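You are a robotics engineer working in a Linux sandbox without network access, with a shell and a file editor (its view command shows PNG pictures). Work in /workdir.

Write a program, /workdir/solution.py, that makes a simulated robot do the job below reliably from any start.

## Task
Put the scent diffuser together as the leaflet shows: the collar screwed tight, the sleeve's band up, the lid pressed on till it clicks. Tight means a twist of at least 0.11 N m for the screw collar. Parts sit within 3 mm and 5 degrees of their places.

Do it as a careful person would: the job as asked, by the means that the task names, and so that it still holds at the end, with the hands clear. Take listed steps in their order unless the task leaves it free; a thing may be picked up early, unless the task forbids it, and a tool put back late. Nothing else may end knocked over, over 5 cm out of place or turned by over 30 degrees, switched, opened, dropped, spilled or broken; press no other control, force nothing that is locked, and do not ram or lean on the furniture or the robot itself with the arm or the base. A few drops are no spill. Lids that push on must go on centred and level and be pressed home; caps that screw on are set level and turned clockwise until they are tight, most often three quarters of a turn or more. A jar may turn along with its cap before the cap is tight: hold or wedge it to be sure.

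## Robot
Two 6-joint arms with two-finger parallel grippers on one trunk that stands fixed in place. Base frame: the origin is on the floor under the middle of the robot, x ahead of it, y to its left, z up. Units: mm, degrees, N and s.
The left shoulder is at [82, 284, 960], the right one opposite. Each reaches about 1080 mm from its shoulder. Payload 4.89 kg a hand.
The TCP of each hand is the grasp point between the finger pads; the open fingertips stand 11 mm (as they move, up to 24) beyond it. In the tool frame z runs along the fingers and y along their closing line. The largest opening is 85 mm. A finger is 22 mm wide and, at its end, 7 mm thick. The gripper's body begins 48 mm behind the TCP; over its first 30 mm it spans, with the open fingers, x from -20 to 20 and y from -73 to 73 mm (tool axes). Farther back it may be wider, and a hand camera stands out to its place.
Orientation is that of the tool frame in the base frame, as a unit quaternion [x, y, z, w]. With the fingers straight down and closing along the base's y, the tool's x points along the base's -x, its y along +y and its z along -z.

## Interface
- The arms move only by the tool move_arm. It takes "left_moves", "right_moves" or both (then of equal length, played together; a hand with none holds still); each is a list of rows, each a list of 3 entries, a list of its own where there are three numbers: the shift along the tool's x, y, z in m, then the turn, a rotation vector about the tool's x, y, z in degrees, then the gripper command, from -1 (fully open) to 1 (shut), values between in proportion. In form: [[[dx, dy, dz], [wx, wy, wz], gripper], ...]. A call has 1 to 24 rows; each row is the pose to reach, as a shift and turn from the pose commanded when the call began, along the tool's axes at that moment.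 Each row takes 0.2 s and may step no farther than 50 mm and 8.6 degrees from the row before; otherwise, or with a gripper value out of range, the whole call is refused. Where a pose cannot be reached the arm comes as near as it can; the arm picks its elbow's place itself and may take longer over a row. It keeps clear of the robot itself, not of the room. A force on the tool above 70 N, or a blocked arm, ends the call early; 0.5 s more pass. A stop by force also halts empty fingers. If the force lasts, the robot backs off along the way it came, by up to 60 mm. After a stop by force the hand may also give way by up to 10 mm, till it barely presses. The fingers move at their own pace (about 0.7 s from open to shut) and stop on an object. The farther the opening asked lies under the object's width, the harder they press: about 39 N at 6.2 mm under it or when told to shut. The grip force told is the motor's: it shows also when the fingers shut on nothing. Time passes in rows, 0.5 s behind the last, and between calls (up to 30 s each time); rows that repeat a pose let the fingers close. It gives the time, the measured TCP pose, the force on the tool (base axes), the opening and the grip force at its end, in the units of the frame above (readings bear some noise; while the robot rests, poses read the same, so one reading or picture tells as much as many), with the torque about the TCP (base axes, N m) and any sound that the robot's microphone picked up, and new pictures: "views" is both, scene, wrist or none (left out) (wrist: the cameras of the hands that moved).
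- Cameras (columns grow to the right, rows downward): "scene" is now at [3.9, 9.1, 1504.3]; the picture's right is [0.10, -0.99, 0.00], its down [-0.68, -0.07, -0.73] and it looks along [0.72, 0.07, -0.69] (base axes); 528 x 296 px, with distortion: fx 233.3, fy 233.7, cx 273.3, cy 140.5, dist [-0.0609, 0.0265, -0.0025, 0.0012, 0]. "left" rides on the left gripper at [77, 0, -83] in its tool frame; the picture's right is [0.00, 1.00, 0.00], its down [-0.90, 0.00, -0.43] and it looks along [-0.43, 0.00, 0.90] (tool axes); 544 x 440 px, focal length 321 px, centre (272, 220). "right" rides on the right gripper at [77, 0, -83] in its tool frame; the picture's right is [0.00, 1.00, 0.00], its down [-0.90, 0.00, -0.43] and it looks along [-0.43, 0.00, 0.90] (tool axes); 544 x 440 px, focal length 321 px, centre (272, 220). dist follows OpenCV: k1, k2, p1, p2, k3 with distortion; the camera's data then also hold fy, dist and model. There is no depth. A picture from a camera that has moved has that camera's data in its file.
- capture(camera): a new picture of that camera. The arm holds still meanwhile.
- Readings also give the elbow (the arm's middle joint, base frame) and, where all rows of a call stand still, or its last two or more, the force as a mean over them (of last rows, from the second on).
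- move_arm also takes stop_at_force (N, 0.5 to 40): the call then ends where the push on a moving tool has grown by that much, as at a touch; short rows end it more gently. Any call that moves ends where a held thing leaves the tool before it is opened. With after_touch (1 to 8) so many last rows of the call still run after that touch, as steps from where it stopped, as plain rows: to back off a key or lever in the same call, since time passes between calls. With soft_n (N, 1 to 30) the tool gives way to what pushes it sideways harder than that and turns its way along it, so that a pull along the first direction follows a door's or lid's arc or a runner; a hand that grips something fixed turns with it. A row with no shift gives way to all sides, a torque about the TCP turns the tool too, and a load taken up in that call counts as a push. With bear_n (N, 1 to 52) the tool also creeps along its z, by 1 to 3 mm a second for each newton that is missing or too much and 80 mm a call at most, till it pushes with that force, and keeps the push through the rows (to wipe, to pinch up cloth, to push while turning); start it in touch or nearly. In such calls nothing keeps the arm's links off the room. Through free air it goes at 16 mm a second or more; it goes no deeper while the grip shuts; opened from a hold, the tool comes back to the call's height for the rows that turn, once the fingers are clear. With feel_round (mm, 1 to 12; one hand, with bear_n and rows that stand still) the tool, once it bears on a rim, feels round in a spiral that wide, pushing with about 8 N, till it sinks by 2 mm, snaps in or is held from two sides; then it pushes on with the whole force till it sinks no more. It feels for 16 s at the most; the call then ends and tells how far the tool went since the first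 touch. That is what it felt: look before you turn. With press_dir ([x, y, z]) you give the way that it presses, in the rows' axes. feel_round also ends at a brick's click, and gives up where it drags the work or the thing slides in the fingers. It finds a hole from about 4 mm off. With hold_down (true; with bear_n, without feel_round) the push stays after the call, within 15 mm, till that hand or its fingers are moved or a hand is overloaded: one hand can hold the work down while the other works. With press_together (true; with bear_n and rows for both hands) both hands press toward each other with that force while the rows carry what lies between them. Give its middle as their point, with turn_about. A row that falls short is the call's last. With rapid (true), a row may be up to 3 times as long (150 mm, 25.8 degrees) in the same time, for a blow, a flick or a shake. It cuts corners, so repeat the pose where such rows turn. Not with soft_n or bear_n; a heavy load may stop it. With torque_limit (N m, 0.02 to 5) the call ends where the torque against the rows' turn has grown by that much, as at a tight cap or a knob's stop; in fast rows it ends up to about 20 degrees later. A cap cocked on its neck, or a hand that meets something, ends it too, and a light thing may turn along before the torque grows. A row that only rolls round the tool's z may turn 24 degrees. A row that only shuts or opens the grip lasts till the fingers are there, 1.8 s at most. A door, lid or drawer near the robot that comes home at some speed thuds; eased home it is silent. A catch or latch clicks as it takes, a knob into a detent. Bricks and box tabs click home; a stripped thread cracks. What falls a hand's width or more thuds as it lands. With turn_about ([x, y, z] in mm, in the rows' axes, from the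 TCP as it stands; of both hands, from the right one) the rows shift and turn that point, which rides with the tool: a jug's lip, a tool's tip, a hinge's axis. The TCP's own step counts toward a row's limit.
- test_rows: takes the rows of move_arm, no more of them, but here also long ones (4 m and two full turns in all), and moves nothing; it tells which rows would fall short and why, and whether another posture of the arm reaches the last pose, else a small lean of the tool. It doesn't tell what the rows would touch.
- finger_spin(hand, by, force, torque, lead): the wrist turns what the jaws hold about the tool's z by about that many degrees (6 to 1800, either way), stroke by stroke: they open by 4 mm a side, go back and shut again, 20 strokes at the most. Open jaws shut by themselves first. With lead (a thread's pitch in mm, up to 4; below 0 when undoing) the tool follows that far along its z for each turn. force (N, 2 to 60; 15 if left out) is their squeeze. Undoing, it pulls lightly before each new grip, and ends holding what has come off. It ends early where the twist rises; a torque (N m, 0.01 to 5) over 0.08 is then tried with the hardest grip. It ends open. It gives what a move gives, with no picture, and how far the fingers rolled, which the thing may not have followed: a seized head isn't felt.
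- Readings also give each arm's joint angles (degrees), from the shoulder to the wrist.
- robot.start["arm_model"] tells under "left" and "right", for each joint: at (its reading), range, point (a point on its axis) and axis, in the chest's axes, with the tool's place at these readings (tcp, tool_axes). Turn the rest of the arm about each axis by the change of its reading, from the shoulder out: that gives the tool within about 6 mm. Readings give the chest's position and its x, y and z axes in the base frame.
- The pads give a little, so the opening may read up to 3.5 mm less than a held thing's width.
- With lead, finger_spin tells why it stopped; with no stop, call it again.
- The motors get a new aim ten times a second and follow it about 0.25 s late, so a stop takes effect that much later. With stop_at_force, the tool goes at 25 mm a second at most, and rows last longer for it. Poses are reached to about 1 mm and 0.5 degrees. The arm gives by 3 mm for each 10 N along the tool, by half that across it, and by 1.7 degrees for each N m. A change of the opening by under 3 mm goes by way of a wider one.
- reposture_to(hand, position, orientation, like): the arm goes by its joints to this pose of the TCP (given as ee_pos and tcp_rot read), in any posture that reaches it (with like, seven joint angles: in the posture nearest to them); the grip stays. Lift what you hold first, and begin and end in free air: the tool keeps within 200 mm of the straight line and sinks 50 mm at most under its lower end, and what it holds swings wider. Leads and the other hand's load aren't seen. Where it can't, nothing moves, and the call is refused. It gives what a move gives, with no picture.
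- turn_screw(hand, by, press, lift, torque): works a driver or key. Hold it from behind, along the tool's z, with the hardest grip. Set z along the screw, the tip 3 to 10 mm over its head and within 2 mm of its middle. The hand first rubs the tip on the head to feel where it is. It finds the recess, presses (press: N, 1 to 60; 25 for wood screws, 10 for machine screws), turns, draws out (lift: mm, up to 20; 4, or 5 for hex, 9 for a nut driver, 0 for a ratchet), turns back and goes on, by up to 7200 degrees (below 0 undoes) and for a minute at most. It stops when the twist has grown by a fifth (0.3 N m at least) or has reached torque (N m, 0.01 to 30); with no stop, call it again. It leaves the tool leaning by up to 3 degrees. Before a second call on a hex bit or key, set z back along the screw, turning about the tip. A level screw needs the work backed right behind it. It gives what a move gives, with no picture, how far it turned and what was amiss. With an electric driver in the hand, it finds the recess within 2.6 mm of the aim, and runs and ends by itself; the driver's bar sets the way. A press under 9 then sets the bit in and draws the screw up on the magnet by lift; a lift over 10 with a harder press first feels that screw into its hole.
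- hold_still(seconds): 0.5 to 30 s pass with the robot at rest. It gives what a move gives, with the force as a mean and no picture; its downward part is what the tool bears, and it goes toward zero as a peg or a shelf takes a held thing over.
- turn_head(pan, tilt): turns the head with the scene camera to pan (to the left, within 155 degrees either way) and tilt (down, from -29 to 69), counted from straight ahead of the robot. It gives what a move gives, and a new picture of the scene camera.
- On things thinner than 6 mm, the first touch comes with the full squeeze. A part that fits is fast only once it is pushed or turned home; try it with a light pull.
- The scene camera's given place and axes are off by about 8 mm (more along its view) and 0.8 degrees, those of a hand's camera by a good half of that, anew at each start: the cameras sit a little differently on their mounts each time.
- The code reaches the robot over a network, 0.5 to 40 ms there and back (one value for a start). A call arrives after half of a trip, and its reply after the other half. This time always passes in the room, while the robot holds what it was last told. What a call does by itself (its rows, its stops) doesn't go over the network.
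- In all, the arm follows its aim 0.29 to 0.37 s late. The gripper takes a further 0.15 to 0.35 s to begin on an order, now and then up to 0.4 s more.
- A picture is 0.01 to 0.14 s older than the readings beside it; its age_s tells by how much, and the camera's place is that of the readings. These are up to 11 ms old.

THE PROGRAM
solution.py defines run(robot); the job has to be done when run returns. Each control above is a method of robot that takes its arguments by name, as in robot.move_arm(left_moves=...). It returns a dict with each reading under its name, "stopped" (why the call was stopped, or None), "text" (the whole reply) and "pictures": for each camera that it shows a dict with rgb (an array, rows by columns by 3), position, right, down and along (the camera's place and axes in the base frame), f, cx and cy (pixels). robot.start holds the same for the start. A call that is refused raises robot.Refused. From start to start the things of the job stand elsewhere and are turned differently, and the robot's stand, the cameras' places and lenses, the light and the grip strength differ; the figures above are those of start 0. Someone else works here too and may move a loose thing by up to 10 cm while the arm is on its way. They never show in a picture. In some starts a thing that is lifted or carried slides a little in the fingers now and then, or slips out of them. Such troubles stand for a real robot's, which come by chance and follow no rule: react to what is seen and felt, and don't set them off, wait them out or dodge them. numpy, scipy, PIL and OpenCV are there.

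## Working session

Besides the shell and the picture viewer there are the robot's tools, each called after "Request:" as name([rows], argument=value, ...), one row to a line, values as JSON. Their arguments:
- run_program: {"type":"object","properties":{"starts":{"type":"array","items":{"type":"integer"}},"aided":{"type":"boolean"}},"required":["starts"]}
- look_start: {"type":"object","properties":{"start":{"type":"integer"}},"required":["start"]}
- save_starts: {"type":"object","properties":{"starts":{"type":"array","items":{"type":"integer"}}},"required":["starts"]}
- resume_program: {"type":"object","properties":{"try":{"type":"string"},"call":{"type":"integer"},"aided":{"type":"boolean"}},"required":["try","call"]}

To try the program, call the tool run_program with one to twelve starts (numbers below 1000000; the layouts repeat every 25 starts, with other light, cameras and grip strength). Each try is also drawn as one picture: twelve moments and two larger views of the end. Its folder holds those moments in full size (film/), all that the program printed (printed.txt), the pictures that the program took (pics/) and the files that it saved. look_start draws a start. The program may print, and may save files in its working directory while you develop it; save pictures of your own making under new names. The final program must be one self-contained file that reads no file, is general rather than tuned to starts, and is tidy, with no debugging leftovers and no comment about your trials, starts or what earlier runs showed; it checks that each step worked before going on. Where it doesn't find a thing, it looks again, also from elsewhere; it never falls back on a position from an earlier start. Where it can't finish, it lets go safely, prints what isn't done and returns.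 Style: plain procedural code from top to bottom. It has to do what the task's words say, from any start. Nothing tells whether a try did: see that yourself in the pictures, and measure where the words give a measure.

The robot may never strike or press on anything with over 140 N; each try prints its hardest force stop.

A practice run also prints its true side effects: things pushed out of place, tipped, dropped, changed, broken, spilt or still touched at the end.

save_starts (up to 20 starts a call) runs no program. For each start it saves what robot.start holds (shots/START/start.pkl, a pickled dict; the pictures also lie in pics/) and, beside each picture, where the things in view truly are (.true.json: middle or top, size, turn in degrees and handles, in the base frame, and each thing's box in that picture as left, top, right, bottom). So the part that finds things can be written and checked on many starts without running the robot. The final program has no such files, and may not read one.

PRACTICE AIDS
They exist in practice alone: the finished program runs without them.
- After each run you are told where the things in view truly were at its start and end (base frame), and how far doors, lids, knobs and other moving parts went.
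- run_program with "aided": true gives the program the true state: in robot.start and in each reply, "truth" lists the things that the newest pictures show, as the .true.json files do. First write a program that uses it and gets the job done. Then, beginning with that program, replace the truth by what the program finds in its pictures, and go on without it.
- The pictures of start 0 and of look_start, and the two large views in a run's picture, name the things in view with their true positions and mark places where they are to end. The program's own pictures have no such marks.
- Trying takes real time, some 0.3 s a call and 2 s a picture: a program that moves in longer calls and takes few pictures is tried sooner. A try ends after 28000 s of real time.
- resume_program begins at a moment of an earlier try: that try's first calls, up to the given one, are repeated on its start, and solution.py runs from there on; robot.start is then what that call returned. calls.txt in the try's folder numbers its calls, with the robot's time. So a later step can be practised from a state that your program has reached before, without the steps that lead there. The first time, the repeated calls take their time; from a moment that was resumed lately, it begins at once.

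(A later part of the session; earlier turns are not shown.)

```bash
cd /workdir && cat src/a_shapes.py src/d_move.py
```

```text
"""Puts the scent diffuser together: flask, nozzle, collar, sleeve and lid, in that order.

Lengths are in mm and angles in degrees. A pose is a 4 x 4 matrix in the base frame. A part's own
frame lies in the middle of its foot, with z along its axis. `job` holds all that is known so far.
"""
from itertools import combinations, product
from types import SimpleNamespace

import cv2
import numpy as np
from scipy.optimize import least_squares
from scipy.spatial.transform import Rotation

SIDE = {'left': 1, 'right': -1}
UP = np.array([0.0, 0.0, 1.0])

# Each thing as pieces: form, half width, bottom, top, colour. A piece without a colour is a hollow.
SHAPES = {
    'base': [('round', 51.7, 0, 37.5, 'wood'), ('round', 29.2, 29.5, 38, None), ('square', 16.7, 10, 30, None)],
    'block': [('square', 24.8, 0, 50, 'wood')],
    'flask': [('round', 8.9, 51, 66, 'red'), ('square', 15.7, 44, 51, 'red'), ('square', 15.7, 0, 44, 'glass')],
    'nozzle': [('round', 2, 0, 43, 'white'), ('round', 8.5, 43, 45, 'white'), ('round', 5.9, 45, 70, 'white')],
    'collar': [('round', 13.7, 0, 15, 'brass'), ('round', 6.1, 0, 16, None), ('round', 9.5, -1, 12, None)],
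    'sleeve': [('round', 28, 0, 78.5, 'white'), ('round', 28, 78.5, 86.2, 'teal'), ('round', 28, 86.2, 95, 'white'),
               ('round', 24.8, -1, 96, None)],
    'lid': [('round', 24.6, 0, 7, 'wood'), ('round', 27.6, 7, 19, 'wood'), ('round', 7, 19, 29, 'wood')],
}
# The rims that show as edges in a picture: form, half width, height.
RIMS = {
    'base': [('round', 51.9, 1), ('round', 51.5, 37.3), ('round', 29, 36.8), ('round', 29.2, 29.9),
             ('square', 16.6, 29.4), ('square', 16.7, 10.5)],
    'block': [('square', 24.8, 0.7), ('square', 24.9, 50)],
    'flask': [('square', 15.6, 0.8), ('square', 15.9, 51), ('round', 8.9, 51.5), ('round', 8.9, 66), ('round', 4.6, 66)],
    'nozzle': [('round', 8.4, 43.5), ('round', 8.6, 45.2), ('round', 5.5, 70), ('round', 1.2, 70)],
    'collar': [('round', 13.9, 0.6), ('round', 9.5, 0), ('round', 13.6, 15), ('round', 6.1, 15)],
    'sleeve': [('round', 27.8, 0), ('round', 25, 0), ('round', 28, 78.5), ('round', 28, 86.2), ('round', 28, 95),
               ('round', 24.8, 94.8)],
    'lid': [('round', 24.6, 0), ('round', 27.7, 6.8), ('round', 27.6, 18.7), ('round', 11.9, 21.3), ('round', 7, 29),
            ('round', 2.7, 29.4)],
}
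LABEL = 12.6, 25, 46.4  # half width, bottom and top of the label on each face of the flask

ORDER = ['flask', 'nozzle', 'collar', 'sleeve', 'lid']
WIDTH = {'flask': 32, 'nozzle': 12, 'collar': 27.5, 'sleeve': 55.7, 'lid': 55}  # where the fingers hold it
FINGER_FLOOR = {'flask': 31, 'nozzle': 48, 'collar': 2.5, 'sleeve': 52, 'lid': 9}  # the fingers stay above this
SEAT = {'flask': 10, 'nozzle': 33, 'collar': 73, 'sleeve': 30, 'lid': 119}  # its foot over the base's, when set on
HOME = {**SEAT, 'collar': 67, 'lid': 118}  # the same, when screwed or pressed home
MOUTH = {'flask': 20, 'nozzle': 43, 'collar': 18, 'sleeve': 8, 'lid': 6}  # how far over its seat the fit begins


class Setback(Exception):
    """A step did not work out and has to be begun again."""


# ---------------------------------------------------------------- geometry

def pose_of(position=(0, 0, 0), rotation=np.eye(3)):
    pose = np.eye(4)
    pose[:3, :3], pose[:3, 3] = rotation, position
    return pose


def turn(axes, *angles):
    return Rotation.from_euler(axes, angles if len(angles) > 1 else angles[0], degrees=True).as_matrix()


def nudge(step):
    """The pose that is three shifts and a rotation vector away from the origin."""
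    return pose_of(step[:3], Rotation.from_rotvec(step[3:], degrees=True).as_matrix())


def step_of(pose):
    return np.r_[pose[:3, 3], Rotation.from_matrix(pose[:3, :3]).as_rotvec(degrees=True)]


def shifted(poses, shift):
    poses = np.array(poses)
    poses[..., :3, 3] += shift
    return poses


def outward(pose, points):
    return np.asarray(points) @ pose[:3, :3].T + pose[:3, 3]


def inward(pose, points):
    return (np.asarray(points) - pose[:3, 3]) @ pose[:3, :3]


def unit(vectors):
    return vectors / (np.linalg.norm(vectors, axis=-1, keepdims=True) + 1e-9)


def lean(pose):
    return np.degrees(np.arccos(np.clip(pose[2, 2], -1, 1)))


def bearing(vector):
    return np.degrees(np.arctan2(vector[1], vector[0]))


def wrapped(angle, period=360):
    return (angle + period / 2) % period - period / 2


def without(things, *names):
    return {name: pose for name, pose in things.items() if name not in names}


def height_of(name):
    return max(top for _, _, _, top, colour in SHAPES[name] if colour)


def middle_of(name, pose):
    return outward(pose, UP * height_of(name) / 2)


def spun(name, pose, angle):
    """The pose turned about the vertical through the thing's middle."""
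    pivot = pose_of(middle_of(name, pose))
    return pivot @ pose_of(rotation=turn('z', angle)) @ np.linalg.inv(pivot) @ pose


def distance_to(name, pose, points):
    """How far the points lie outside a thing; below zero inside it."""
    x, y, z = np.moveaxis(inward(pose, points), -1, 0)
    radial = {'round': np.hypot(x, y), 'square': np.maximum(abs(x), abs(y))}
    distance = np.inf
    for form, half, bottom, top, colour in SHAPES[name]:
        piece = np.maximum(radial[form] - half, np.maximum(bottom - z, z - top))
        distance = np.minimum(distance, piece) if colour else np.maximum(distance, -piece)
    return distance


def segment(start, end, spacing=2.5):
    count = max(2, int(np.linalg.norm(np.subtract(end, start)) / spacing))
    points = np.linspace(start, end, count + 2)[1:-1]
    return np.hstack([points, np.tile(unit(np.subtract(end, start)), (count, 1))])


def polygon(corners):
    return [segment(corners[k - 1], corners[k]) for k in range(len(corners))]


def outline(name, eye):
    """Points on a thing's edges, each with its tangent, for an eye in the thing's own frame."""
    square = np.array([[1, 1], [-1, 1], [-1, -1], [1, -1]])
    lines = []
    for form, half, z in RIMS[name]:
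        if form == 'round':
            a = np.linspace(0, 2 * np.pi, int(8 + 2.5 * half), endpoint=False)
            lines.append(np.c_[half * np.cos(a), half * np.sin(a), z + 0 * a, -np.sin(a), np.cos(a), 0 * a])
        else:
            lines += polygon(np.c_[half * square, [z] * 4])
    for form, half, bottom, top, colour in SHAPES[name]:
        graze = np.arccos(min(1, half / (np.hypot(eye[0], eye[1]) + 1e-9)))
        sides = np.radians(bearing(eye)) + np.array([graze, -graze])
        corners = half * (np.c_[np.cos(sides), np.sin(sides)] if form == 'round' else square)
        if colour and top - bottom > 3:
            lines += [segment([*corner, bottom], [*corner, top]) for corner in corners]
    if name == 'flask':
        half, bottom, top = LABEL
        label = np.array([[16, -half, bottom], [16, half, bottom], [16, half, top], [16, -half, top]])
        lines += [line for quarter in range(4) for line in polygon(label @ turn('z', 90 * quarter))]
    return np.vstack(lines)


def fingertip(gap):
    """How far the fingertips stand beyond the TCP at this opening."""
    return np.sqrt(57 ** 2 - (gap / 2 - 4.5) ** 2) - 32


# ---------------------------------------------------------------- reach and clearance

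DOWN = np.diag([-1.0, 1.0, -1.0])
CAMERA_PLACE, CAMERA_SLANT = np.array([77, 0, -83]), 25.5
UNKNOWN_HEIGHT = 125  # what is not bare table is taken to stand up to this high


def hand_axes(heading, tilt):
    """Fingers down and closing level, then tilted toward the heading; the camera is on the side behind."""
    return turn('yz', -tilt, heading) @ DOWN


def arm_strain(hand, poses):
    """For tool poses: how far the arm is stretched and how far its last joint is rolled."""
    x, z = poses[..., :3, 0], poses[..., :3, 2]
    wrist = poses[..., :3, 3] - 242 * z - [60, 420 * SIDE[hand], 960]
    radius = np.hypot(wrist[..., 0], wrist[..., 1])
    pan = np.arctan2(wrist[..., 1], wrist[..., 0]) + SIDE[hand] * np.arcsin(np.minimum(134 / radius, 1))
    ahead = np.stack([np.cos(pan), np.sin(pan), 0 * pan], -1)
    link = unit(np.cross(z, np.cross(UP, ahead)))
    forearm_end = wrist - 100 * link
    stretch = np.hypot((forearm_end * ahead).sum(-1), forearm_end[..., 2])
    return stretch, np.degrees(np.arctan2((x * np.cross(z, link)).sum(-1), -(x * link).sum(-1)))


def reachable(hand, poses):
    stretch, roll = arm_strain(hand, poses)
    return (stretch > 200) & (stretch < 808) & (abs(roll) < 168)


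def hand_balls(gap):
    """The hand as balls in the tool frame: x, y, z, radius. The first twelve are the fingers' pads."""
    half, tip = gap / 2, fingertip(gap)
    pads = [(8, half + 4, tip - 4, 4), (8, half + 5, tip - 15, 5), (7, half + 7, tip - 28, 7)]
    links = [(6, half + 12, tip - 42, 11), (6, half / 2 + 30, -50, 13), (0, 54, -70, 20), (0, 22, -70, 20)]
    paired = [(x * a, y * b, z, r) for x, y, z, r in pads + links for a in (1, -1) for b in (1, -1)]
    return np.array(paired + [(0, 0, -112, 40), (0, 0, -165, 42), (0, 0, -242, 60), (52, 0, -105, 22),
                              (80, 10, -93, 24), (80, -10, -93, 24)], float)


def load_points(job):
    """The outline of what is held, in the tool frame."""
    return outward(job.grasp, outline(job.held, UP)[::3, :3]) if job.held else None


def load_balls(job, hand):
    """The hand as it is now, with what it holds and some room for that to slide."""
    balls = hand_balls(job.reply[hand + '_finger_gap'])
    return np.vstack([balls, np.insert(load_points(job), 3, 10, axis=1)]) if job.held else balls


def clearances(job, poses, balls, things):
    """For each tool pose: the room left to the things, and how deep the hand dips into unknown ground."""
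    points = np.einsum('...ij,kj->...ki', poses[..., :3, :3], balls[:, :3]) + poses[..., None, :3, 3]
    over_table = points[..., 2] - balls[:, 3] - job.table
    room = np.full(over_table.shape, np.inf)
    for name, pose in things.items():
        room = np.minimum(room, distance_to(name, pose, points) - balls[:, 3])
    dip = np.maximum(UNKNOWN_HEIGHT - over_table, 0) * (room_at(job, points) < balls[:, 3] + 4)
    return room.min(-1), over_table.min(-1), dip.max(-1)


def effort(job, hand, poses, gap, touched=(), back=70):
    """How awkward it is to bring the hand to each pose along its fingers; infinite where it cannot be done."""
    approach = np.stack([shifted(poses, -poses[:, :3, 2] * distance) for distance in np.linspace(0, back, 4)], 1)
    balls = hand_balls(gap)
    pad_room, pad_height, pad_dip = clearances(job, approach, balls[:12], without(job.things, *touched))
    room, height, dip = clearances(job, approach, balls[12:], job.things)
    room = np.minimum(np.minimum(pad_room + 3, room), height).min(1)
    stretch, roll = arm_strain(hand, poses)
    tilt = np.degrees(np.arccos(np.clip(-poses[:, 2, 2], -1, 1)))
    wrist_y = poses[:, 1, 3] - 242 * poses[:, 1, 2]
    cost = (tilt + abs(roll) / 10 + 2.5 * np.maximum(22 - room, 0) + np.maximum(dip, pad_dip).max(1) / 2
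            + np.maximum(stretch - 780, 0) / 3 + np.maximum(abs(wrist_y) - 280, 0))
    return np.where(reachable(hand, approach).all(1) & (room > 5) & (pad_height[:, 0] > 0), cost, np.inf)


def between(hand, start, end, shares):
    """Poses on the straight way from start to end, turning the way that the wrist's range allows."""
    first, last = (Rotation.from_matrix(pose[:3, :3] @ DOWN).as_euler('ZYX', degrees=True) for pose in (start, end))
    short = wrapped(last - first)
    for change in (short, short - [360 * np.sign(short[0]), 0, 0]):
        probe = line_of_poses(start, end, first, change, np.linspace(0, 1, 20))
        if abs(np.diff(arm_strain(hand, probe)[1])).max() < 180:
            break
    return line_of_poses(start, end, first, change, shares), np.linalg.norm(change)


def line_of_poses(start, end, angles, change, shares):
    poses = start + np.multiply.outer(shares, end - start)
    poses[:, :3, :3] = Rotation.from_euler('ZYX', angles + np.outer(shares, change), degrees=True).as_matrix() @ DOWN
    return poses


def route(job, hand, start, end, balls, things):
    """The corners of the lowest way from start to end that clears everything, or None."""
    for level in max(start[2, 3], end[2, 3]) + np.r_[-1000, 0:240:8]:
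        corners = [shifted(pose, UP * max(level - pose[2, 3], 0)) for pose in (start, end)]
        poses, _ = between(hand, *corners, np.linspace(0, 1, 40))
        room, height, dip = clearances(job, poses, balls, things)
        if min(room.min(), height.min()) > 12 and dip.max() < 65 and reachable(hand, poses[1:]).all():
            return corners + [end]
    return None


# ---------------------------------------------------------------- moving

def play(job, hand, poses, gap=None, **options):
    """One call of move_arm through these poses. It keeps track of the commanded pose and of the grip."""
    job.gap[hand] = job.gap[hand] if gap is None else gap
    steps = [step_of(np.linalg.inv(job.aim[hand]) @ pose) for pose in poses]
    rows = [[(step[:3] / 1000).tolist(), step[3:].tolist(), 1 - 2 * job.gap[hand] / 85] for step in steps]
    reply = job.reply = job.robot.move_arm(**{hand + '_moves': rows}, **options)
    job.sounds += str(reply.get('heard', ''))
    miss = step_of(np.linalg.inv(poses[-1]) @ tool_pose(reply, hand))
    astray = reply['stopped'] or 'bear_n' in options or np.linalg.norm(miss) > 2.5
    job.aim[hand] = poses[-1] @ nudge(miss if astray else miss / 2)
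    if job.held and job.gap[hand] == 0 and reply[hand + '_finger_gap'] < WIDTH[job.held] - 6:
        raise Setback(f'the {job.held} is no longer between the fingers')
    return reply


def here(job, hand):
    return tool_pose(job.reply, hand)


def glide(job, hand, end, gap=None, pace=42, **options):
    """A straight move through free air that starts and ends softly."""
    start = job.aim[hand]
    _, angle = between(hand, start, end, [1])
    rows = max(np.linalg.norm((end - start)[:3, 3]) / pace, angle / 8)
    calls = int(rows // 19) + 1
    count = int(np.ceil(rows / calls)) + (3 if rows > 0.3 else 0) + 1
    speeds = np.minimum(np.minimum(np.arange(1, count + 1), np.arange(count, 0, -1)), 3)
    for call in range(calls):
        poses, _ = between(hand, start, end, (call + np.cumsum(speeds) / speeds.sum()) / calls)
        if play(job, hand, poses, gap, **options)['stopped']:
            raise Setback('the arm was stopped on its way: ' + job.reply['stopped'])


def travel(job, hand, end, gap=85):
    """Takes the hand to a pose, over whatever stands between. An empty hand opens to the gap on the way."""
    gap = 0 if job.held else gap
    corners = route(job, hand, here(job, hand), end, load_balls(job, hand), without(job.things, job.held))
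    if corners is None:
        raise Setback('there is no free way for the hand')
    for corner in corners:
        if np.linalg.norm(step_of(np.linalg.inv(here(job, hand)) @ corner)) > 2:
            glide(job, hand, corner, gap, pace=25 if job.held else 42)


def align(job, hand, pose):
    """Corrects the hand's place till it is within a fraction of a millimetre, seen from above."""
    for _ in range(4):
        if np.linalg.norm((here(job, hand) - pose)[:2, 3]) > 0.4 or abs((here(job, hand) - pose)[:3, :3]).max() > 0.008:
            glide(job, hand, pose)


def feel_to(job, hand, end, pace, force=4):
    """A slow straight move that ends at a touch. Tells whether there was one."""
    start = job.aim[hand]
    count = int(np.linalg.norm((end - start)[:3, 3]) / pace) + 1
    poses, _ = between(hand, start, end, np.arange(1, count + 1) / count)
    return any(play(job, hand, poses[first:first + 24], stop_at_force=force)['stopped']
               for first in range(0, count, 24))


def set_fingers(job, hand, gap):
    play(job, hand, [job.aim[hand]] * 2, gap)
    return job.reply[hand + '_finger_gap']


def downward(job, hand):
    """The way down in the tool's axes."""
    return (-job.aim[hand][2, :3]).tolist()


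def snapshot(job, hand):
    view = make_view(play(job, hand, [job.aim[hand]], views='wrist'), hand)
    view.load = load_points(job)
    return view


def park(job, hand):
    travel(job, hand, pose_of([430, 430 * SIDE[hand], job.table + 380], DOWN))


def use(job, hand):
    """Clears the other arm away so that this one can work."""
    other, = set(SIDE) - {hand}
    if job.active != hand:
        park(job, other)
    job.active = hand
```

```bash
cd /workdir && cat src/e_look.py src/f_job.py src/z_harness.py
```

```text
# ---------------------------------------------------------------- looking

TABLE_GUESS = 740
# Where a hand goes for an overview, counted from the spot surveyed: ahead, outward, up, heading, tilt.
OVERVIEW = [(-190, 190, 310, -60, 0), (-230, 60, 310, 0, 28), (-170, 90, 300, 5, -15), (-60, 110, 290, -25, 10),
            (-120, 40, 290, 55, 0)]


def survey(job, hand, spot):
    """Pictures of the table around a spot, from several sides."""
    use(job, hand)
    views = []
    for ahead, out, up, heading, tilt in OVERVIEW:
        across = np.clip(spot[1] + out * SIDE[hand], -320, 320)
        pose = pose_of([spot[0] + ahead, across, job.table + up], hand_axes(heading * SIDE[hand], tilt))
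        while not reachable(hand, pose) and pose[0, 3] > 350:
            pose = shifted(pose, [-15, 0, 0])
        if reachable(hand, pose):
            travel(job, hand, pose)
            views.append(snapshot(job, hand))
    return views


def close_views(job, hand, point, sweep, count):
    """Pictures of a point from nearby, from headings that are spread over the sweep where the arm allows."""
    use(job, hand)
    middle = bearing(point - [60, 286 * SIDE[hand], 0])
    choices = np.array(list(product(middle + np.arange(-120, 121, 10), (0, 10, 20, 30, 40), (190, 220, 260, 310))))
    poses = np.array([pose_of(point - distance * hand_axes(heading, tilt + CAMERA_SLANT)[:, 2]
                              - hand_axes(heading, tilt) @ CAMERA_PLACE, hand_axes(heading, tilt))
                      for heading, tilt, distance in choices])
    cost = effort(job, hand, poses, 85, back=0) + choices[:, 2] / 5
    room, height, _ = clearances(job, poses, load_balls(job, hand), without(job.things, job.held))
    cost[(room < 20) | (height < 110) | (poses[:, 2, 3] < point[2] + 50)] = np.inf
    if np.isinf(cost).all():
        raise Setback('the camera cannot get near enough')
    wanted = middle + np.linspace(-sweep / 2, sweep / 2, count)
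    if abs(wrapped(wanted[0] - bearing(-here(job, hand)[:, 0]))) > abs(wrapped(wanted[-1] - bearing(-here(job, hand)[:, 0]))):
        wanted = wanted[::-1]
    views = []
    for heading in wanted:
        travel(job, hand, poses[np.argmin(cost + abs(choices[:, 0] - heading))])
        views.append(snapshot(job, hand))
    return views


def get_bearings(job):
    """Surveys the table with both hands, finds the things and calibrates both cameras."""
    head = job.robot.start['pictures']['scene']
    job.spot = head['position'] + np.multiply(head['along'], (job.table - head['position'][2]) / head['along'][2])
    job.corner = job.spot[:2] - CELL * CELLS / 2
    views = {}
    for hand in SIDE:
        views[hand] = survey(job, hand, job.spot)
        calibrate(job, hand, views[hand])
        job.tint[hand] = table_tint(views[hand])
    both = views['left'] + views['right']
    for name in ('base', 'block', 'sleeve', 'flask', 'collar', 'lid', 'nozzle'):
        pose = search(job, both, name, [0])
        if pose is not None:
            job.things[name] = pose
    if 'base' not in job.things:
        raise Setback('the base was not found')
    job.table = job.things['base'][2, 3]
    map_table(job, both)
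    for hand in ('right', 'left'):
        nearest = min(job.things, key=lambda name: np.linalg.norm(job.things[name][:2, 3] - [60, 420 * SIDE[hand]]))
        between_them = (middle_of('base', job.things['base']) * 2 + middle_of(nearest, job.things[nearest])) / 3
        views[hand] += close_views(job, hand, between_them, 180, 4)
        calibrate_on_parts(job, hand, views[hand], job.things)
        job.level[hand] = np.median([pose[2, 3] for name, pose in job.things.items() if name != 'nozzle'])
    job.table = np.mean(list(job.level.values()))


def seat_of(job, name, heights=SEAT):
    return shifted(job.things['base'], UP * heights[name])


def place_base(job, pose):
    """Notes where the base is, and with it all that is mounted on it."""
    change = pose @ np.linalg.inv(job.things['base'])
    for name in ['base'] + job.mounted:
        job.things[name] = change @ job.things[name]


def measure(job, views, name, play_mm=4.5):
    """A resting thing's pose as these views show it near its known place, or None if it is not there."""
    pose, others = job.things[name], without(job.things, name)
    pose = fit_resting(job, views, name, pose, others, play_mm)
    return pose if support(job, views, name, pose, others) > SURE else None


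def seek(job, name):
    """Finds a thing that is not where it was, looking again from further places as long as it does not show."""
    last = job.things[name][:3, 3] if name in job.things else job.spot
    first = job.active
    second, = set(SIDE) - {first}
    spots = [(first, last), (second, last), (second, job.spot + [0, 200 * SIDE[second], 0]),
             (first, job.spot + [0, 200 * SIDE[first], 0])]
    job.things.pop(name, None)
    for hand, spot in spots:
        hand = first if job.held else hand
        views = survey(job, hand, spot)
        pose = search(job, views, name, LEANS[name])
        if pose is not None:
            job.things[name] = pose
            return
    raise Setback(f'the {name} was not found')


def inspect(job, hand):
    """Measures the base from nearby with this hand's camera and gives the pictures."""
    for _ in range(3):
        top = max(job.things[name][2, 3] + height_of(name) for name in ['base'] + job.mounted)
        views = close_views(job, hand, np.r_[job.things['base'][:2, 3], (job.table + top) / 2 + 10], 80, 2)
        pose = measure(job, views, 'base', 7.5)
        if pose is not None:
            place_base(job, pose)
            job.measured_by = hand
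            return views
        old = job.things['base']
        seek(job, 'base')
        pose, job.things['base'] = job.things['base'], old
        place_base(job, pose)
    raise Setback('the base cannot be measured')


# ---------------------------------------------------------------- picking and placing

HOVER = 70  # how far back along its fingers the hand stops for a last look
RISE = 24  # how high over what is mounted a part is brought in


def open_gap(name):
    return WIDTH[name] + 20


def grasp_at(job, name, pose, heading, tilt):
    """The tool pose that holds a part with the fingers as low on it as its seat allows."""
    axes = hand_axes(heading, tilt)
    along = -axes[:, 2] @ pose[:3, 2]
    height = FINGER_FLOOR[name] + 8 * abs(along) + 11 * np.sqrt(max(1 - along ** 2, 0))
    point = outward(pose, UP * (height if along > -0.1 else min(height, height_of(name) - height)))
    point[2] = max(point[2], job.table + 2.5 + 8 * abs(axes[2, 2]) + 11 * abs(axes[2, 0]))
    return pose_of(point - axes[:, 2] * (fingertip(WIDTH[name]) - 8), axes)


def grasp_headings(name, pose):
    if 8 < lean(pose) < 172:
        return bearing(pose[:, 2]) + np.array([0, 180])
    return bearing(pose[:, 0]) + np.arange(0, 360, 90 if name == 'flask' else 15)


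def goals_for(name, seat):
    """All poses of a part that are as good as this one."""
    return np.array([seat @ pose_of(rotation=turn('z', angle)) for angle in range(0, 360, 90 if name == 'flask' else 15)])


def entry_height(job, name):
    """How far over its seat a part just clears what is already mounted."""
    return max(HOME.get(other, 0) + height_of(other) for other in ['base'] + job.mounted) - SEAT[name]


def placing_effort(job, hand, name, places, rise):
    cost = effort(job, hand, places, WIDTH[name] + 14, touched=[name, 'base'] + job.mounted)
    return np.where(reachable(hand, shifted(places, UP * rise)), cost, np.inf)


def plan_transfer(job, name, pose, goals, rise):
    """The best hand, grasp and placing pose that take a part from a pose to one of the goals, or None."""
    options = []
    angles = list(product(grasp_headings(name, pose), range(-70, 46, 5)))
    picks = np.array([grasp_at(job, name, pose, *pair) for pair in angles])
    for hand in SIDE:
        costs = effort(job, hand, picks, open_gap(name), touched=[name]) + 6 * (hand != job.active)
        costs[~reachable(hand, shifted(picks, UP * (rise + 20)))] = np.inf
        for k in np.argsort(costs)[:np.isfinite(costs).sum()]:
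            if options and costs[k] > min(option[0] for option in options) + 10:
                break
            places = goals @ np.linalg.inv(pose) @ picks[k]
            swing = abs(wrapped(arm_strain(hand, places)[1] - arm_strain(hand, picks[k])[1], 720))
            totals = costs[k] + placing_effort(job, hand, name, places, rise) + swing / 15
            totals[places[:, 2, 2] > -0.15] = np.inf
            if np.isfinite(totals).any():
                options.append((totals.min(), hand, angles[k], goals[totals.argmin()]))
    return min(options, key=lambda option: option[0])[1:] if options else None


def pick_up(job, hand, name, heading, tilt):
    """Takes hold of a part after a last look at it."""
    planned = job.things[name]
    grasp = grasp_at(job, name, planned, heading, tilt)
    travel(job, hand, shifted(grasp, -HOVER * grasp[:3, 2]), open_gap(name))
    pose = measure(job, [snapshot(job, hand)], name, 6)
    if pose is None:
        job.doubtful.add(name)
        raise Setback(f'the {name} is not where it was')
    job.things[name] = pose
    if name == 'flask' or 8 < lean(pose) < 172:
        heading = min(grasp_headings(name, pose), key=lambda other: abs(wrapped(other - heading)))
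    grasp = grasp_at(job, name, pose, heading, tilt)
    job.doubtful.add(name)
    if feel_to(job, hand, shifted(grasp, -6 * grasp[:3, 2]), 4.5) or feel_to(job, hand, grasp, 2):
        if np.linalg.norm((here(job, hand) - grasp)[:3, 3]) > 3:
            raise Setback(f'the hand met something on its way to the {name}')
    align(job, hand, grasp)
    if abs(set_fingers(job, hand, 0) - WIDTH[name]) > 3:
        raise Setback(f'the fingers did not close on the {name} as they should')
    job.held, job.grasp = name, centred(np.linalg.inv(here(job, hand)) @ pose)
    del job.things[name]


def centred(grasp):
    """A part's pose in the tool frame once the fingers have squared it up between them."""
    y, z = np.array([0.0, 1.0, 0.0]), unit(grasp[:3, 2] * [1, 0, 1])
    return pose_of(grasp[:3, 3] * [1, 0, 1], np.c_[np.cross(y, z), y, z])


def follow_slide(job, view):
    """Measures how the part now sits in the fingers. Tells whether it has slid."""
    name, axes, bare = job.held, view.tool[:3, :3], [SimpleNamespace(**{**vars(view), 'load': None})]
    old = view.tool @ job.grasp
    wide, near = np.arange(-21, 21.1, 1.5), np.arange(-2, 2.1, 0.7)
    new = best_nudge(job, bare, name, old, {}, [wide[4:-4], [0], wide + 9, [0], np.arange(-24, 25, 4), [0]], axes)
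    new = best_nudge(job, bare, name, new, {}, [near, [0], near, [0], 2 * near, [0]], axes)
    new = refine(job, bare, name, new, {}, [3, 0.1, 3, 0, 2, 0], axes)
    change = step_of(np.linalg.inv(old) @ new)
    slid = np.linalg.norm(change) > 1.5 and support(job, bare, name, new, {}) > support(job, bare, name, old, {}) + 0.08
    if slid:
        job.grasp = centred(np.linalg.inv(view.tool) @ new)
        view.load = load_points(job)
    return slid


def follow_base(job, hand, view):
    """Checks that the base still is where it was measured. Tells whether it had to be measured anew."""
    old = job.things['base']
    pose = measure(job, [view], 'base', 3)
    if pose is not None and np.linalg.norm((pose - old)[:2, 3]) < 1.2:
        return False
    inspect(job, hand)
    return True


def carry(job, hand, goal, rise):
    """Brings the held part to a little above its goal."""
    places = goals_for(job.held, goal) @ np.linalg.inv(job.grasp)
    swing = abs(arm_strain(hand, places)[1] - arm_strain(hand, here(job, hand))[1])
    costs = placing_effort(job, hand, job.held, places, rise) + swing / 15
    if np.isinf(costs).all():
        raise Setback(f'the {job.held} cannot be brought to its place')
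    travel(job, hand, shifted(places[costs.argmin()], UP * rise))


def placing_pose(job, hand, goal):
    """The tool pose nearest to the present one that puts the held part at its goal."""
    now = here(job, hand) @ job.grasp
    angle = bearing(now[:, 0]) - bearing(goal[:, 0])
    angle -= wrapped(angle, 90) if job.held == 'flask' else 0
    return goal @ pose_of(rotation=turn('z', angle)) @ np.linalg.inv(job.grasp)


def target_of(job, name):
    """Where a part is to be set. The nozzle and the collar follow the flask's neck."""
    seat = seat_of(job, name)
    if name in ('nozzle', 'collar'):
        seat[:2, 3] = outward(job.things['flask'], UP * height_of('flask'))[:2]
    return seat


def lower(job, hand, name):
    """One go at lowering the held part into its seat from above it. Tells whether it got there."""
    view = snapshot(job, hand)
    if follow_slide(job, view) | follow_base(job, hand, view):
        return False
    place = placing_pose(job, hand, target_of(job, name))
    align(job, hand, shifted(place, UP * (here(job, hand) - place)[2, 3]))
    mouth = shifted(place, UP * (MOUTH[name] + 4))
    touched = feel_to(job, hand, mouth, 3.5)
    if follow_slide(job, snapshot(job, hand)):
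        return False
    if not touched:
        align(job, hand, mouth)
        if MOUTH[name] < 25 or not feel_to(job, hand, shifted(place, UP * 8), 2.5):
            feel_to(job, hand, shifted(place, UP * -5), 1.3)
    if (here(job, hand) - place)[2, 3] > 2.5 and not follow_slide(job, snapshot(job, hand)):
        play(job, hand, [job.aim[hand]] * 3, bear_n=8, feel_round=3, press_dir=downward(job, hand))
    return abs((here(job, hand) @ job.grasp - seat_of(job, name))[2, 3]) < 2.5


def insert(job, hand, name):
    """Carries the held part to its seat and sets it in, beginning again from above where that fails."""
    for _ in range(6):
        carry(job, hand, target_of(job, name), entry_height(job, name) + RISE)
        if lower(job, hand, name):
            return
    raise Setback(f'the {name} does not go in')


def let_go(job, hand):
    """Opens the fingers and draws the hand back along them."""
    if job.held:
        job.things[job.held] = here(job, hand) @ job.grasp
    gap = min(job.reply[hand + '_finger_gap'] + 14, 85)
    job.held = None
    set_fingers(job, hand, gap)
    glide(job, hand, shifted(job.aim[hand], -HOVER * job.aim[hand][:3, 2]), pace=20)


def check_seat(job, hand, name, heights):
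    """Looks whether a part sits centred, level and at its height."""
    views = inspect(job, hand)
    seat, others = seat_of(job, name, heights), without(job.things, name)
    near = np.arange(-3, 3.1, 1)
    pose = best_nudge(job, views, name, seat, others, [near, near, np.arange(-3, 9, 1), [0], [0], [0]])
    pose = refine(job, views, name, pose, others, [2, 2, 2, 1, 1, 2])
    job.things[name] = pose
    miss = middle_of(name, pose) - middle_of(name, seat)
    return support(job, views, name, pose, others) > SURE and np.hypot(*miss[:2]) < 2.5 and abs(miss[2]) < 2 and lean(pose) < 4


def mount(job, name):
    """Takes a part from wherever it is and sets it on its seat."""
    if name in job.doubtful or name not in job.things:
        seek(job, name)
        job.doubtful.discard(name)
    rise = entry_height(job, name) + RISE
    plan = plan_transfer(job, name, job.things[name], goals_for(name, seat_of(job, name)), rise)
    if plan is None:
        raise Setback(f'no hand can bring the {name} to its place')
    hand, (heading, tilt), _ = plan
    use(job, hand)
    if job.measured_by != hand:
        inspect(job, hand)
    pick_up(job, hand, name, heading, tilt)
    insert(job, hand, name)
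    let_go(job, hand)
    job.mounted.append(name)
    if not check_seat(job, hand, name, SEAT):
        job.mounted.pop()
        raise Setback(f'the {name} does not sit as it should')
    job.doubtful.discard(name)


# ---------------------------------------------------------------- screwing and pressing

TIGHT = 0.16  # N m


def plan_strokes(job):
    """The hand, tilt, first heading and sweep that turn the collar best."""
    headings = np.arange(360, -360, -10)
    best = None
    for hand, tilt in product(SIDE, range(0, 41, 4)):
        poses = np.array([grasp_at(job, 'collar', job.things['collar'], heading, tilt) for heading in headings])
        free = np.isfinite(effort(job, hand, poses, 42, touched=job.mounted, back=45))
        for first in np.flatnonzero(free[:36]):
            sweep = 10 * (np.argmin(np.r_[free[first:first + 19], False]) - 1)
            cost = 2 * tilt - sweep / 4 + abs(arm_strain(hand, poses[first + sweep // 20])[1]) / 20 + 5 * (hand != job.active)
            if sweep >= 40 and (best is None or cost < best[0]):
                best = cost, hand, tilt, headings[first], sweep
    if best is None:
        raise Setback('no hand can turn the collar')
    return best[1:]


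def twist(job, hand):
    """The mean clockwise twist that the hand gives, in N m."""
    return np.mean([job.robot.hold_still(seconds=0.5)[hand + '_wrist_torque'][2] for _ in range(5)])


def turn_collar(job, hand, sweep, rate, torque):
    """Turns the hand clockwise about the collar, pressing down so that the base stays put."""
    start = job.aim[hand]
    poses = [spun('collar', job.things['collar'], -angle) @ np.linalg.inv(job.things['collar']) @ start
             for angle in np.linspace(0, sweep, int(np.ceil(sweep / rate)) + 1)[1:]]
    return play(job, hand, poses, bear_n=8, press_dir=downward(job, hand), torque_limit=torque)['stopped']


def tighten(job):
    """Screws the collar down stroke by stroke till it bears the twist that counts as tight."""
    hand, tilt, heading, sweep = plan_strokes(job)
    if job.measured_by != hand:
        inspect(job, hand)
    collar = job.things['collar'] = pose_of(job.things['collar'][:3, 3])
    grasp = grasp_at(job, 'collar', collar, heading, tilt)
    travel(job, hand, shifted(grasp, -45 * grasp[:3, 2]), 42)
    if feel_to(job, hand, grasp, 4):
        raise Setback('the hand met something on its way to the collar')
    for turned in range(0, 1800, sweep):
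        align(job, hand, grasp)
        if abs(set_fingers(job, hand, 0) - WIDTH['collar']) > 3:
            raise Setback('the fingers did not close on the collar as they should')
        if turn_collar(job, hand, sweep - 15, 8, 0.11):
            turn_collar(job, hand, 15, 1, TIGHT + 0.03)
            if twist(job, hand) > TIGHT - 0.02:
                break
        grasp[2, 3] = max(here(job, hand)[2, 3], grasp[2, 3] - 2.5)
        set_fingers(job, hand, 42)
        glide(job, hand, grasp)
    else:
        raise Setback('the collar does not get tight')
    let_go(job, hand)
    if not check_seat(job, hand, 'collar', HOME):
        raise Setback('the collar is not screwed right down')


def press_lid(job):
    """Presses on the lid's knob with the shut fingertips till the lid clicks."""
    hand = job.active
    knob = outward(job.things['lid'], UP * height_of('lid'))
    poses = np.array([pose_of(knob - hand_axes(heading, tilt) @ [11 * np.sign(tilt), 0, fingertip(0)], hand_axes(heading, tilt))
                      for heading, tilt in product(range(-180, 180, 15), range(0, 46, 5))])
    costs = effort(job, hand, poses, 0, touched=['lid'], back=30) + np.where(reachable(hand, shifted(poses, UP * 20)), 0, np.inf)
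    touch = poses[costs.argmin()]
    travel(job, hand, shifted(touch, UP * 20), 0)
    set_fingers(job, hand, 0)
    align(job, hand, shifted(touch, UP * 20))
    feel_to(job, hand, shifted(touch, UP * -6), 1.5)
    for force in (22, 35):
        if 'snap' not in job.sounds:
            play(job, hand, [job.aim[hand]] * 8, bear_n=force, press_dir=downward(job, hand))
    glide(job, hand, shifted(touch, UP * 20), pace=15)
    if 'snap' not in job.sounds or not check_seat(job, hand, 'lid', HOME):
        raise Setback('the lid has not clicked home')


# ---------------------------------------------------------------- the job

def recover(job):
    """Gets the working hand free and empty after a setback."""
    hand = job.active
    job.held = None
    set_fingers(job, hand, min(job.reply[hand + '_finger_gap'] + 14, 85))
    glide(job, hand, shifted(job.aim[hand], -HOVER * job.aim[hand][:3, 2]), pace=20)


def attempt(job, tries, step, *arguments):
    for _ in range(tries):
        try:
            step(job, *arguments)
            return True
        except Setback as setback:
            print('Setback:', setback)
            recover(job)
    return False


def run(robot):
    job = SimpleNamespace(
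        robot=robot, reply=robot.start, aim={hand: tool_pose(robot.start, hand) for hand in SIDE},
        gap={hand: 85 for hand in SIDE}, active=None, held=None, grasp=None, sounds='',
        mount={hand: np.eye(4) for hand in SIDE}, mount_weight={}, tint={}, level={}, measured_by=None,
        table=TABLE_GUESS, corner=np.zeros(2), room=np.zeros((CELLS, CELLS)), things={}, mounted=[], doubtful=set())
    steps = [('find the parts', get_bearings), ('flask', mount, 'flask'), ('nozzle', mount, 'nozzle'),
             ('collar', mount, 'collar'), ('tighten', tighten), ('sleeve', mount, 'sleeve'), ('lid', mount, 'lid'),
             ('press', press_lid)]
    for k, (_, *step) in enumerate(steps):
        if not attempt(job, 3, *step):
            print('Not done:', ', '.join(words for words, *_ in steps[k:]))
            break
    park(job, job.active)


# ================================================================ DEV HARNESS
import pickle as _pk, time as _tm, traceback as _tb, builtins as _bi
np.set_printoptions(precision=2, suppress=True, linewidth=200)
_L = SimpleNamespace(calls=[], notes=[], job=None, f=None, truth={})
_TN = {'diffuser base': 'base', 'square flask': 'flask', 'mist nozzle': 'nozzle', 'drying block': 'block', 'screw collar': 'collar', 'diffuser sleeve': 'sleeve', 'diffuser lid': 'lid'}
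def _say(*a):
    _L.f.write('%3d %5.0f ' % (len(_L.calls), _L.clock) + ' '.join(str(x) for x in a) + '\n'); _L.f.flush()
def print(*a):
    _say('PRINT', *a); _bi.print(len(_L.calls), *a)
class _Robot:
    def __init__(s, r): s.r, s.start, s.Refused = r, r.start, r.Refused
    def __getattr__(s, n):
        def call(**k):
            r = getattr(s.r, n)(**k)
            q = {a: b for a, b in r.items() if a not in ('pictures', 'arm_model')}
            q['pictures'] = {c: {a: b for a, b in p.items() if a != 'rgb'} for c, p in (r.get('pictures') or {}).items()}
            j = _L.job
            st = j and dict(things={a: b.copy() for a, b in j.things.items()}, mount=dict(j.mount), held=j.held, grasp=j.grasp, tint=dict(j.tint), table=j.table, corner=j.corner, mounted=list(j.mounted))
            _L.calls.append((n, k, q, st)); _L.clock = r.get('clock', _L.clock)
            for t in r.get('truth') or []:
                if t['name'] in _TN: _L.truth[_TN[t['name']]] = t
            h = 'left' if 'left_moves' in k else 'right'
            if n == 'move_arm' and (r['stopped'] or r.get('heard') or 'bear_n' in k):
                _say('   call', h, r[h + '_ee_pos'], 'F', r[h + '_force'], 'T', r[h + '_wrist_torque'], 'gap', r[h + '_finger_gap'], r.get('heard') or '', (r['stopped'] or '').split('): ')[-1][:32], {a: b for a, b in k.items() if a in ('bear_n', 'feel_round')} or '')
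            return r
        return call
def _err(name, pose):
    t = _L.truth.get(name)
    if t is None or pose is None: return None
    return '%s lean %.1f/%s' % ((middle_of(name, pose) - t['centre']).round(1), lean(pose), t['tilt']) + (' yaw %.1f' % wrapped(bearing(pose[:, 0]) - t['yaw'], 90) if name in ('base', 'flask', 'block') else '')
def _wrap(name, after):
    f = globals()[name]
    def g(*a, **k):
        if isinstance(a[0], SimpleNamespace): _L.job = a[0]
        t0 = _tm.process_time(); r = f(*a, **k)
        try:
            m = after(r, *a)
            if m is not None: _say(name, m, '(%.0fs)' % (_tm.process_time() - t0) if _tm.process_time() - t0 > 2 else '')
        except Exception as e: _say(name, 'note failed', repr(e))
        return r
    globals()[name] = g
_wrap('use', lambda r, j, h: None)
_wrap('search', lambda r, j, v, n, t: '%s %s %s' % (n, _err(n, r), r is not None and '%.2f' % support(j, v, n, r, j.things)))
_wrap('measure', lambda r, j, v, n, *p: '%s %s %.2f' % (n, _err(n, r), support(j, v, n, j.things[n] if r is None else r, j.things)))
_wrap('calibrate_on_parts', lambda r, j, h, v, t: '%s %s ' % (h, step_of(j.mount[h])) + ' '.join('%s%s' % (n[:2], (middle_of(n, p) - _L.truth[n]['centre']).round(1)) for n, p in t.items() if n in _L.truth))
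_wrap('plan_transfer', lambda r, j, n, *a: '%s %s' % (n, r and (r[0], np.round(r[1]))))
_wrap('plan_strokes', lambda r, j: r)
_wrap('twist', lambda r, j, h: '%.3f' % r)
_wrap('pick_up', lambda r, j, h, n, *a: '%s %s gap %s' % (n, _err(n, here(j, h) @ j.grasp), j.reply[h + '_finger_gap']))
def _slide(r, j, v):
    b = [SimpleNamespace(**{**vars(v), 'load': None})]
    return '%s %s %s %.2f' % (j.held, r, _err(j.held, v.tool @ j.grasp), support(j, b, j.held, v.tool @ j.grasp, {}))
_wrap('follow_slide', _slide)
_wrap('insert', lambda r, j, h, n: '%s off seat %s' % (n, ((here(j, h) @ j.grasp) - seat_of(j, n))[:3, 3]))
_wrap('check_seat', lambda r, j, h, n, H: '%s %s off %s truth %s' % (n, r, middle_of(n, j.things[n]) - middle_of(n, seat_of(j, n, H)), _err(n, j.things[n])))
_run = run
def run(robot):
    _L.f, _L.clock = open('log.txt', 'w'), 0
    try: _run(_Robot(robot))
    except Exception: _say(_tb.format_exc()); _bi.print(_tb.format_exc()[-600:])
    _say('END cpu %.0f' % _tm.process_time())
    _pk.dump((_L.calls, _L.job.room), open('calls.pkl', 'wb'))
```

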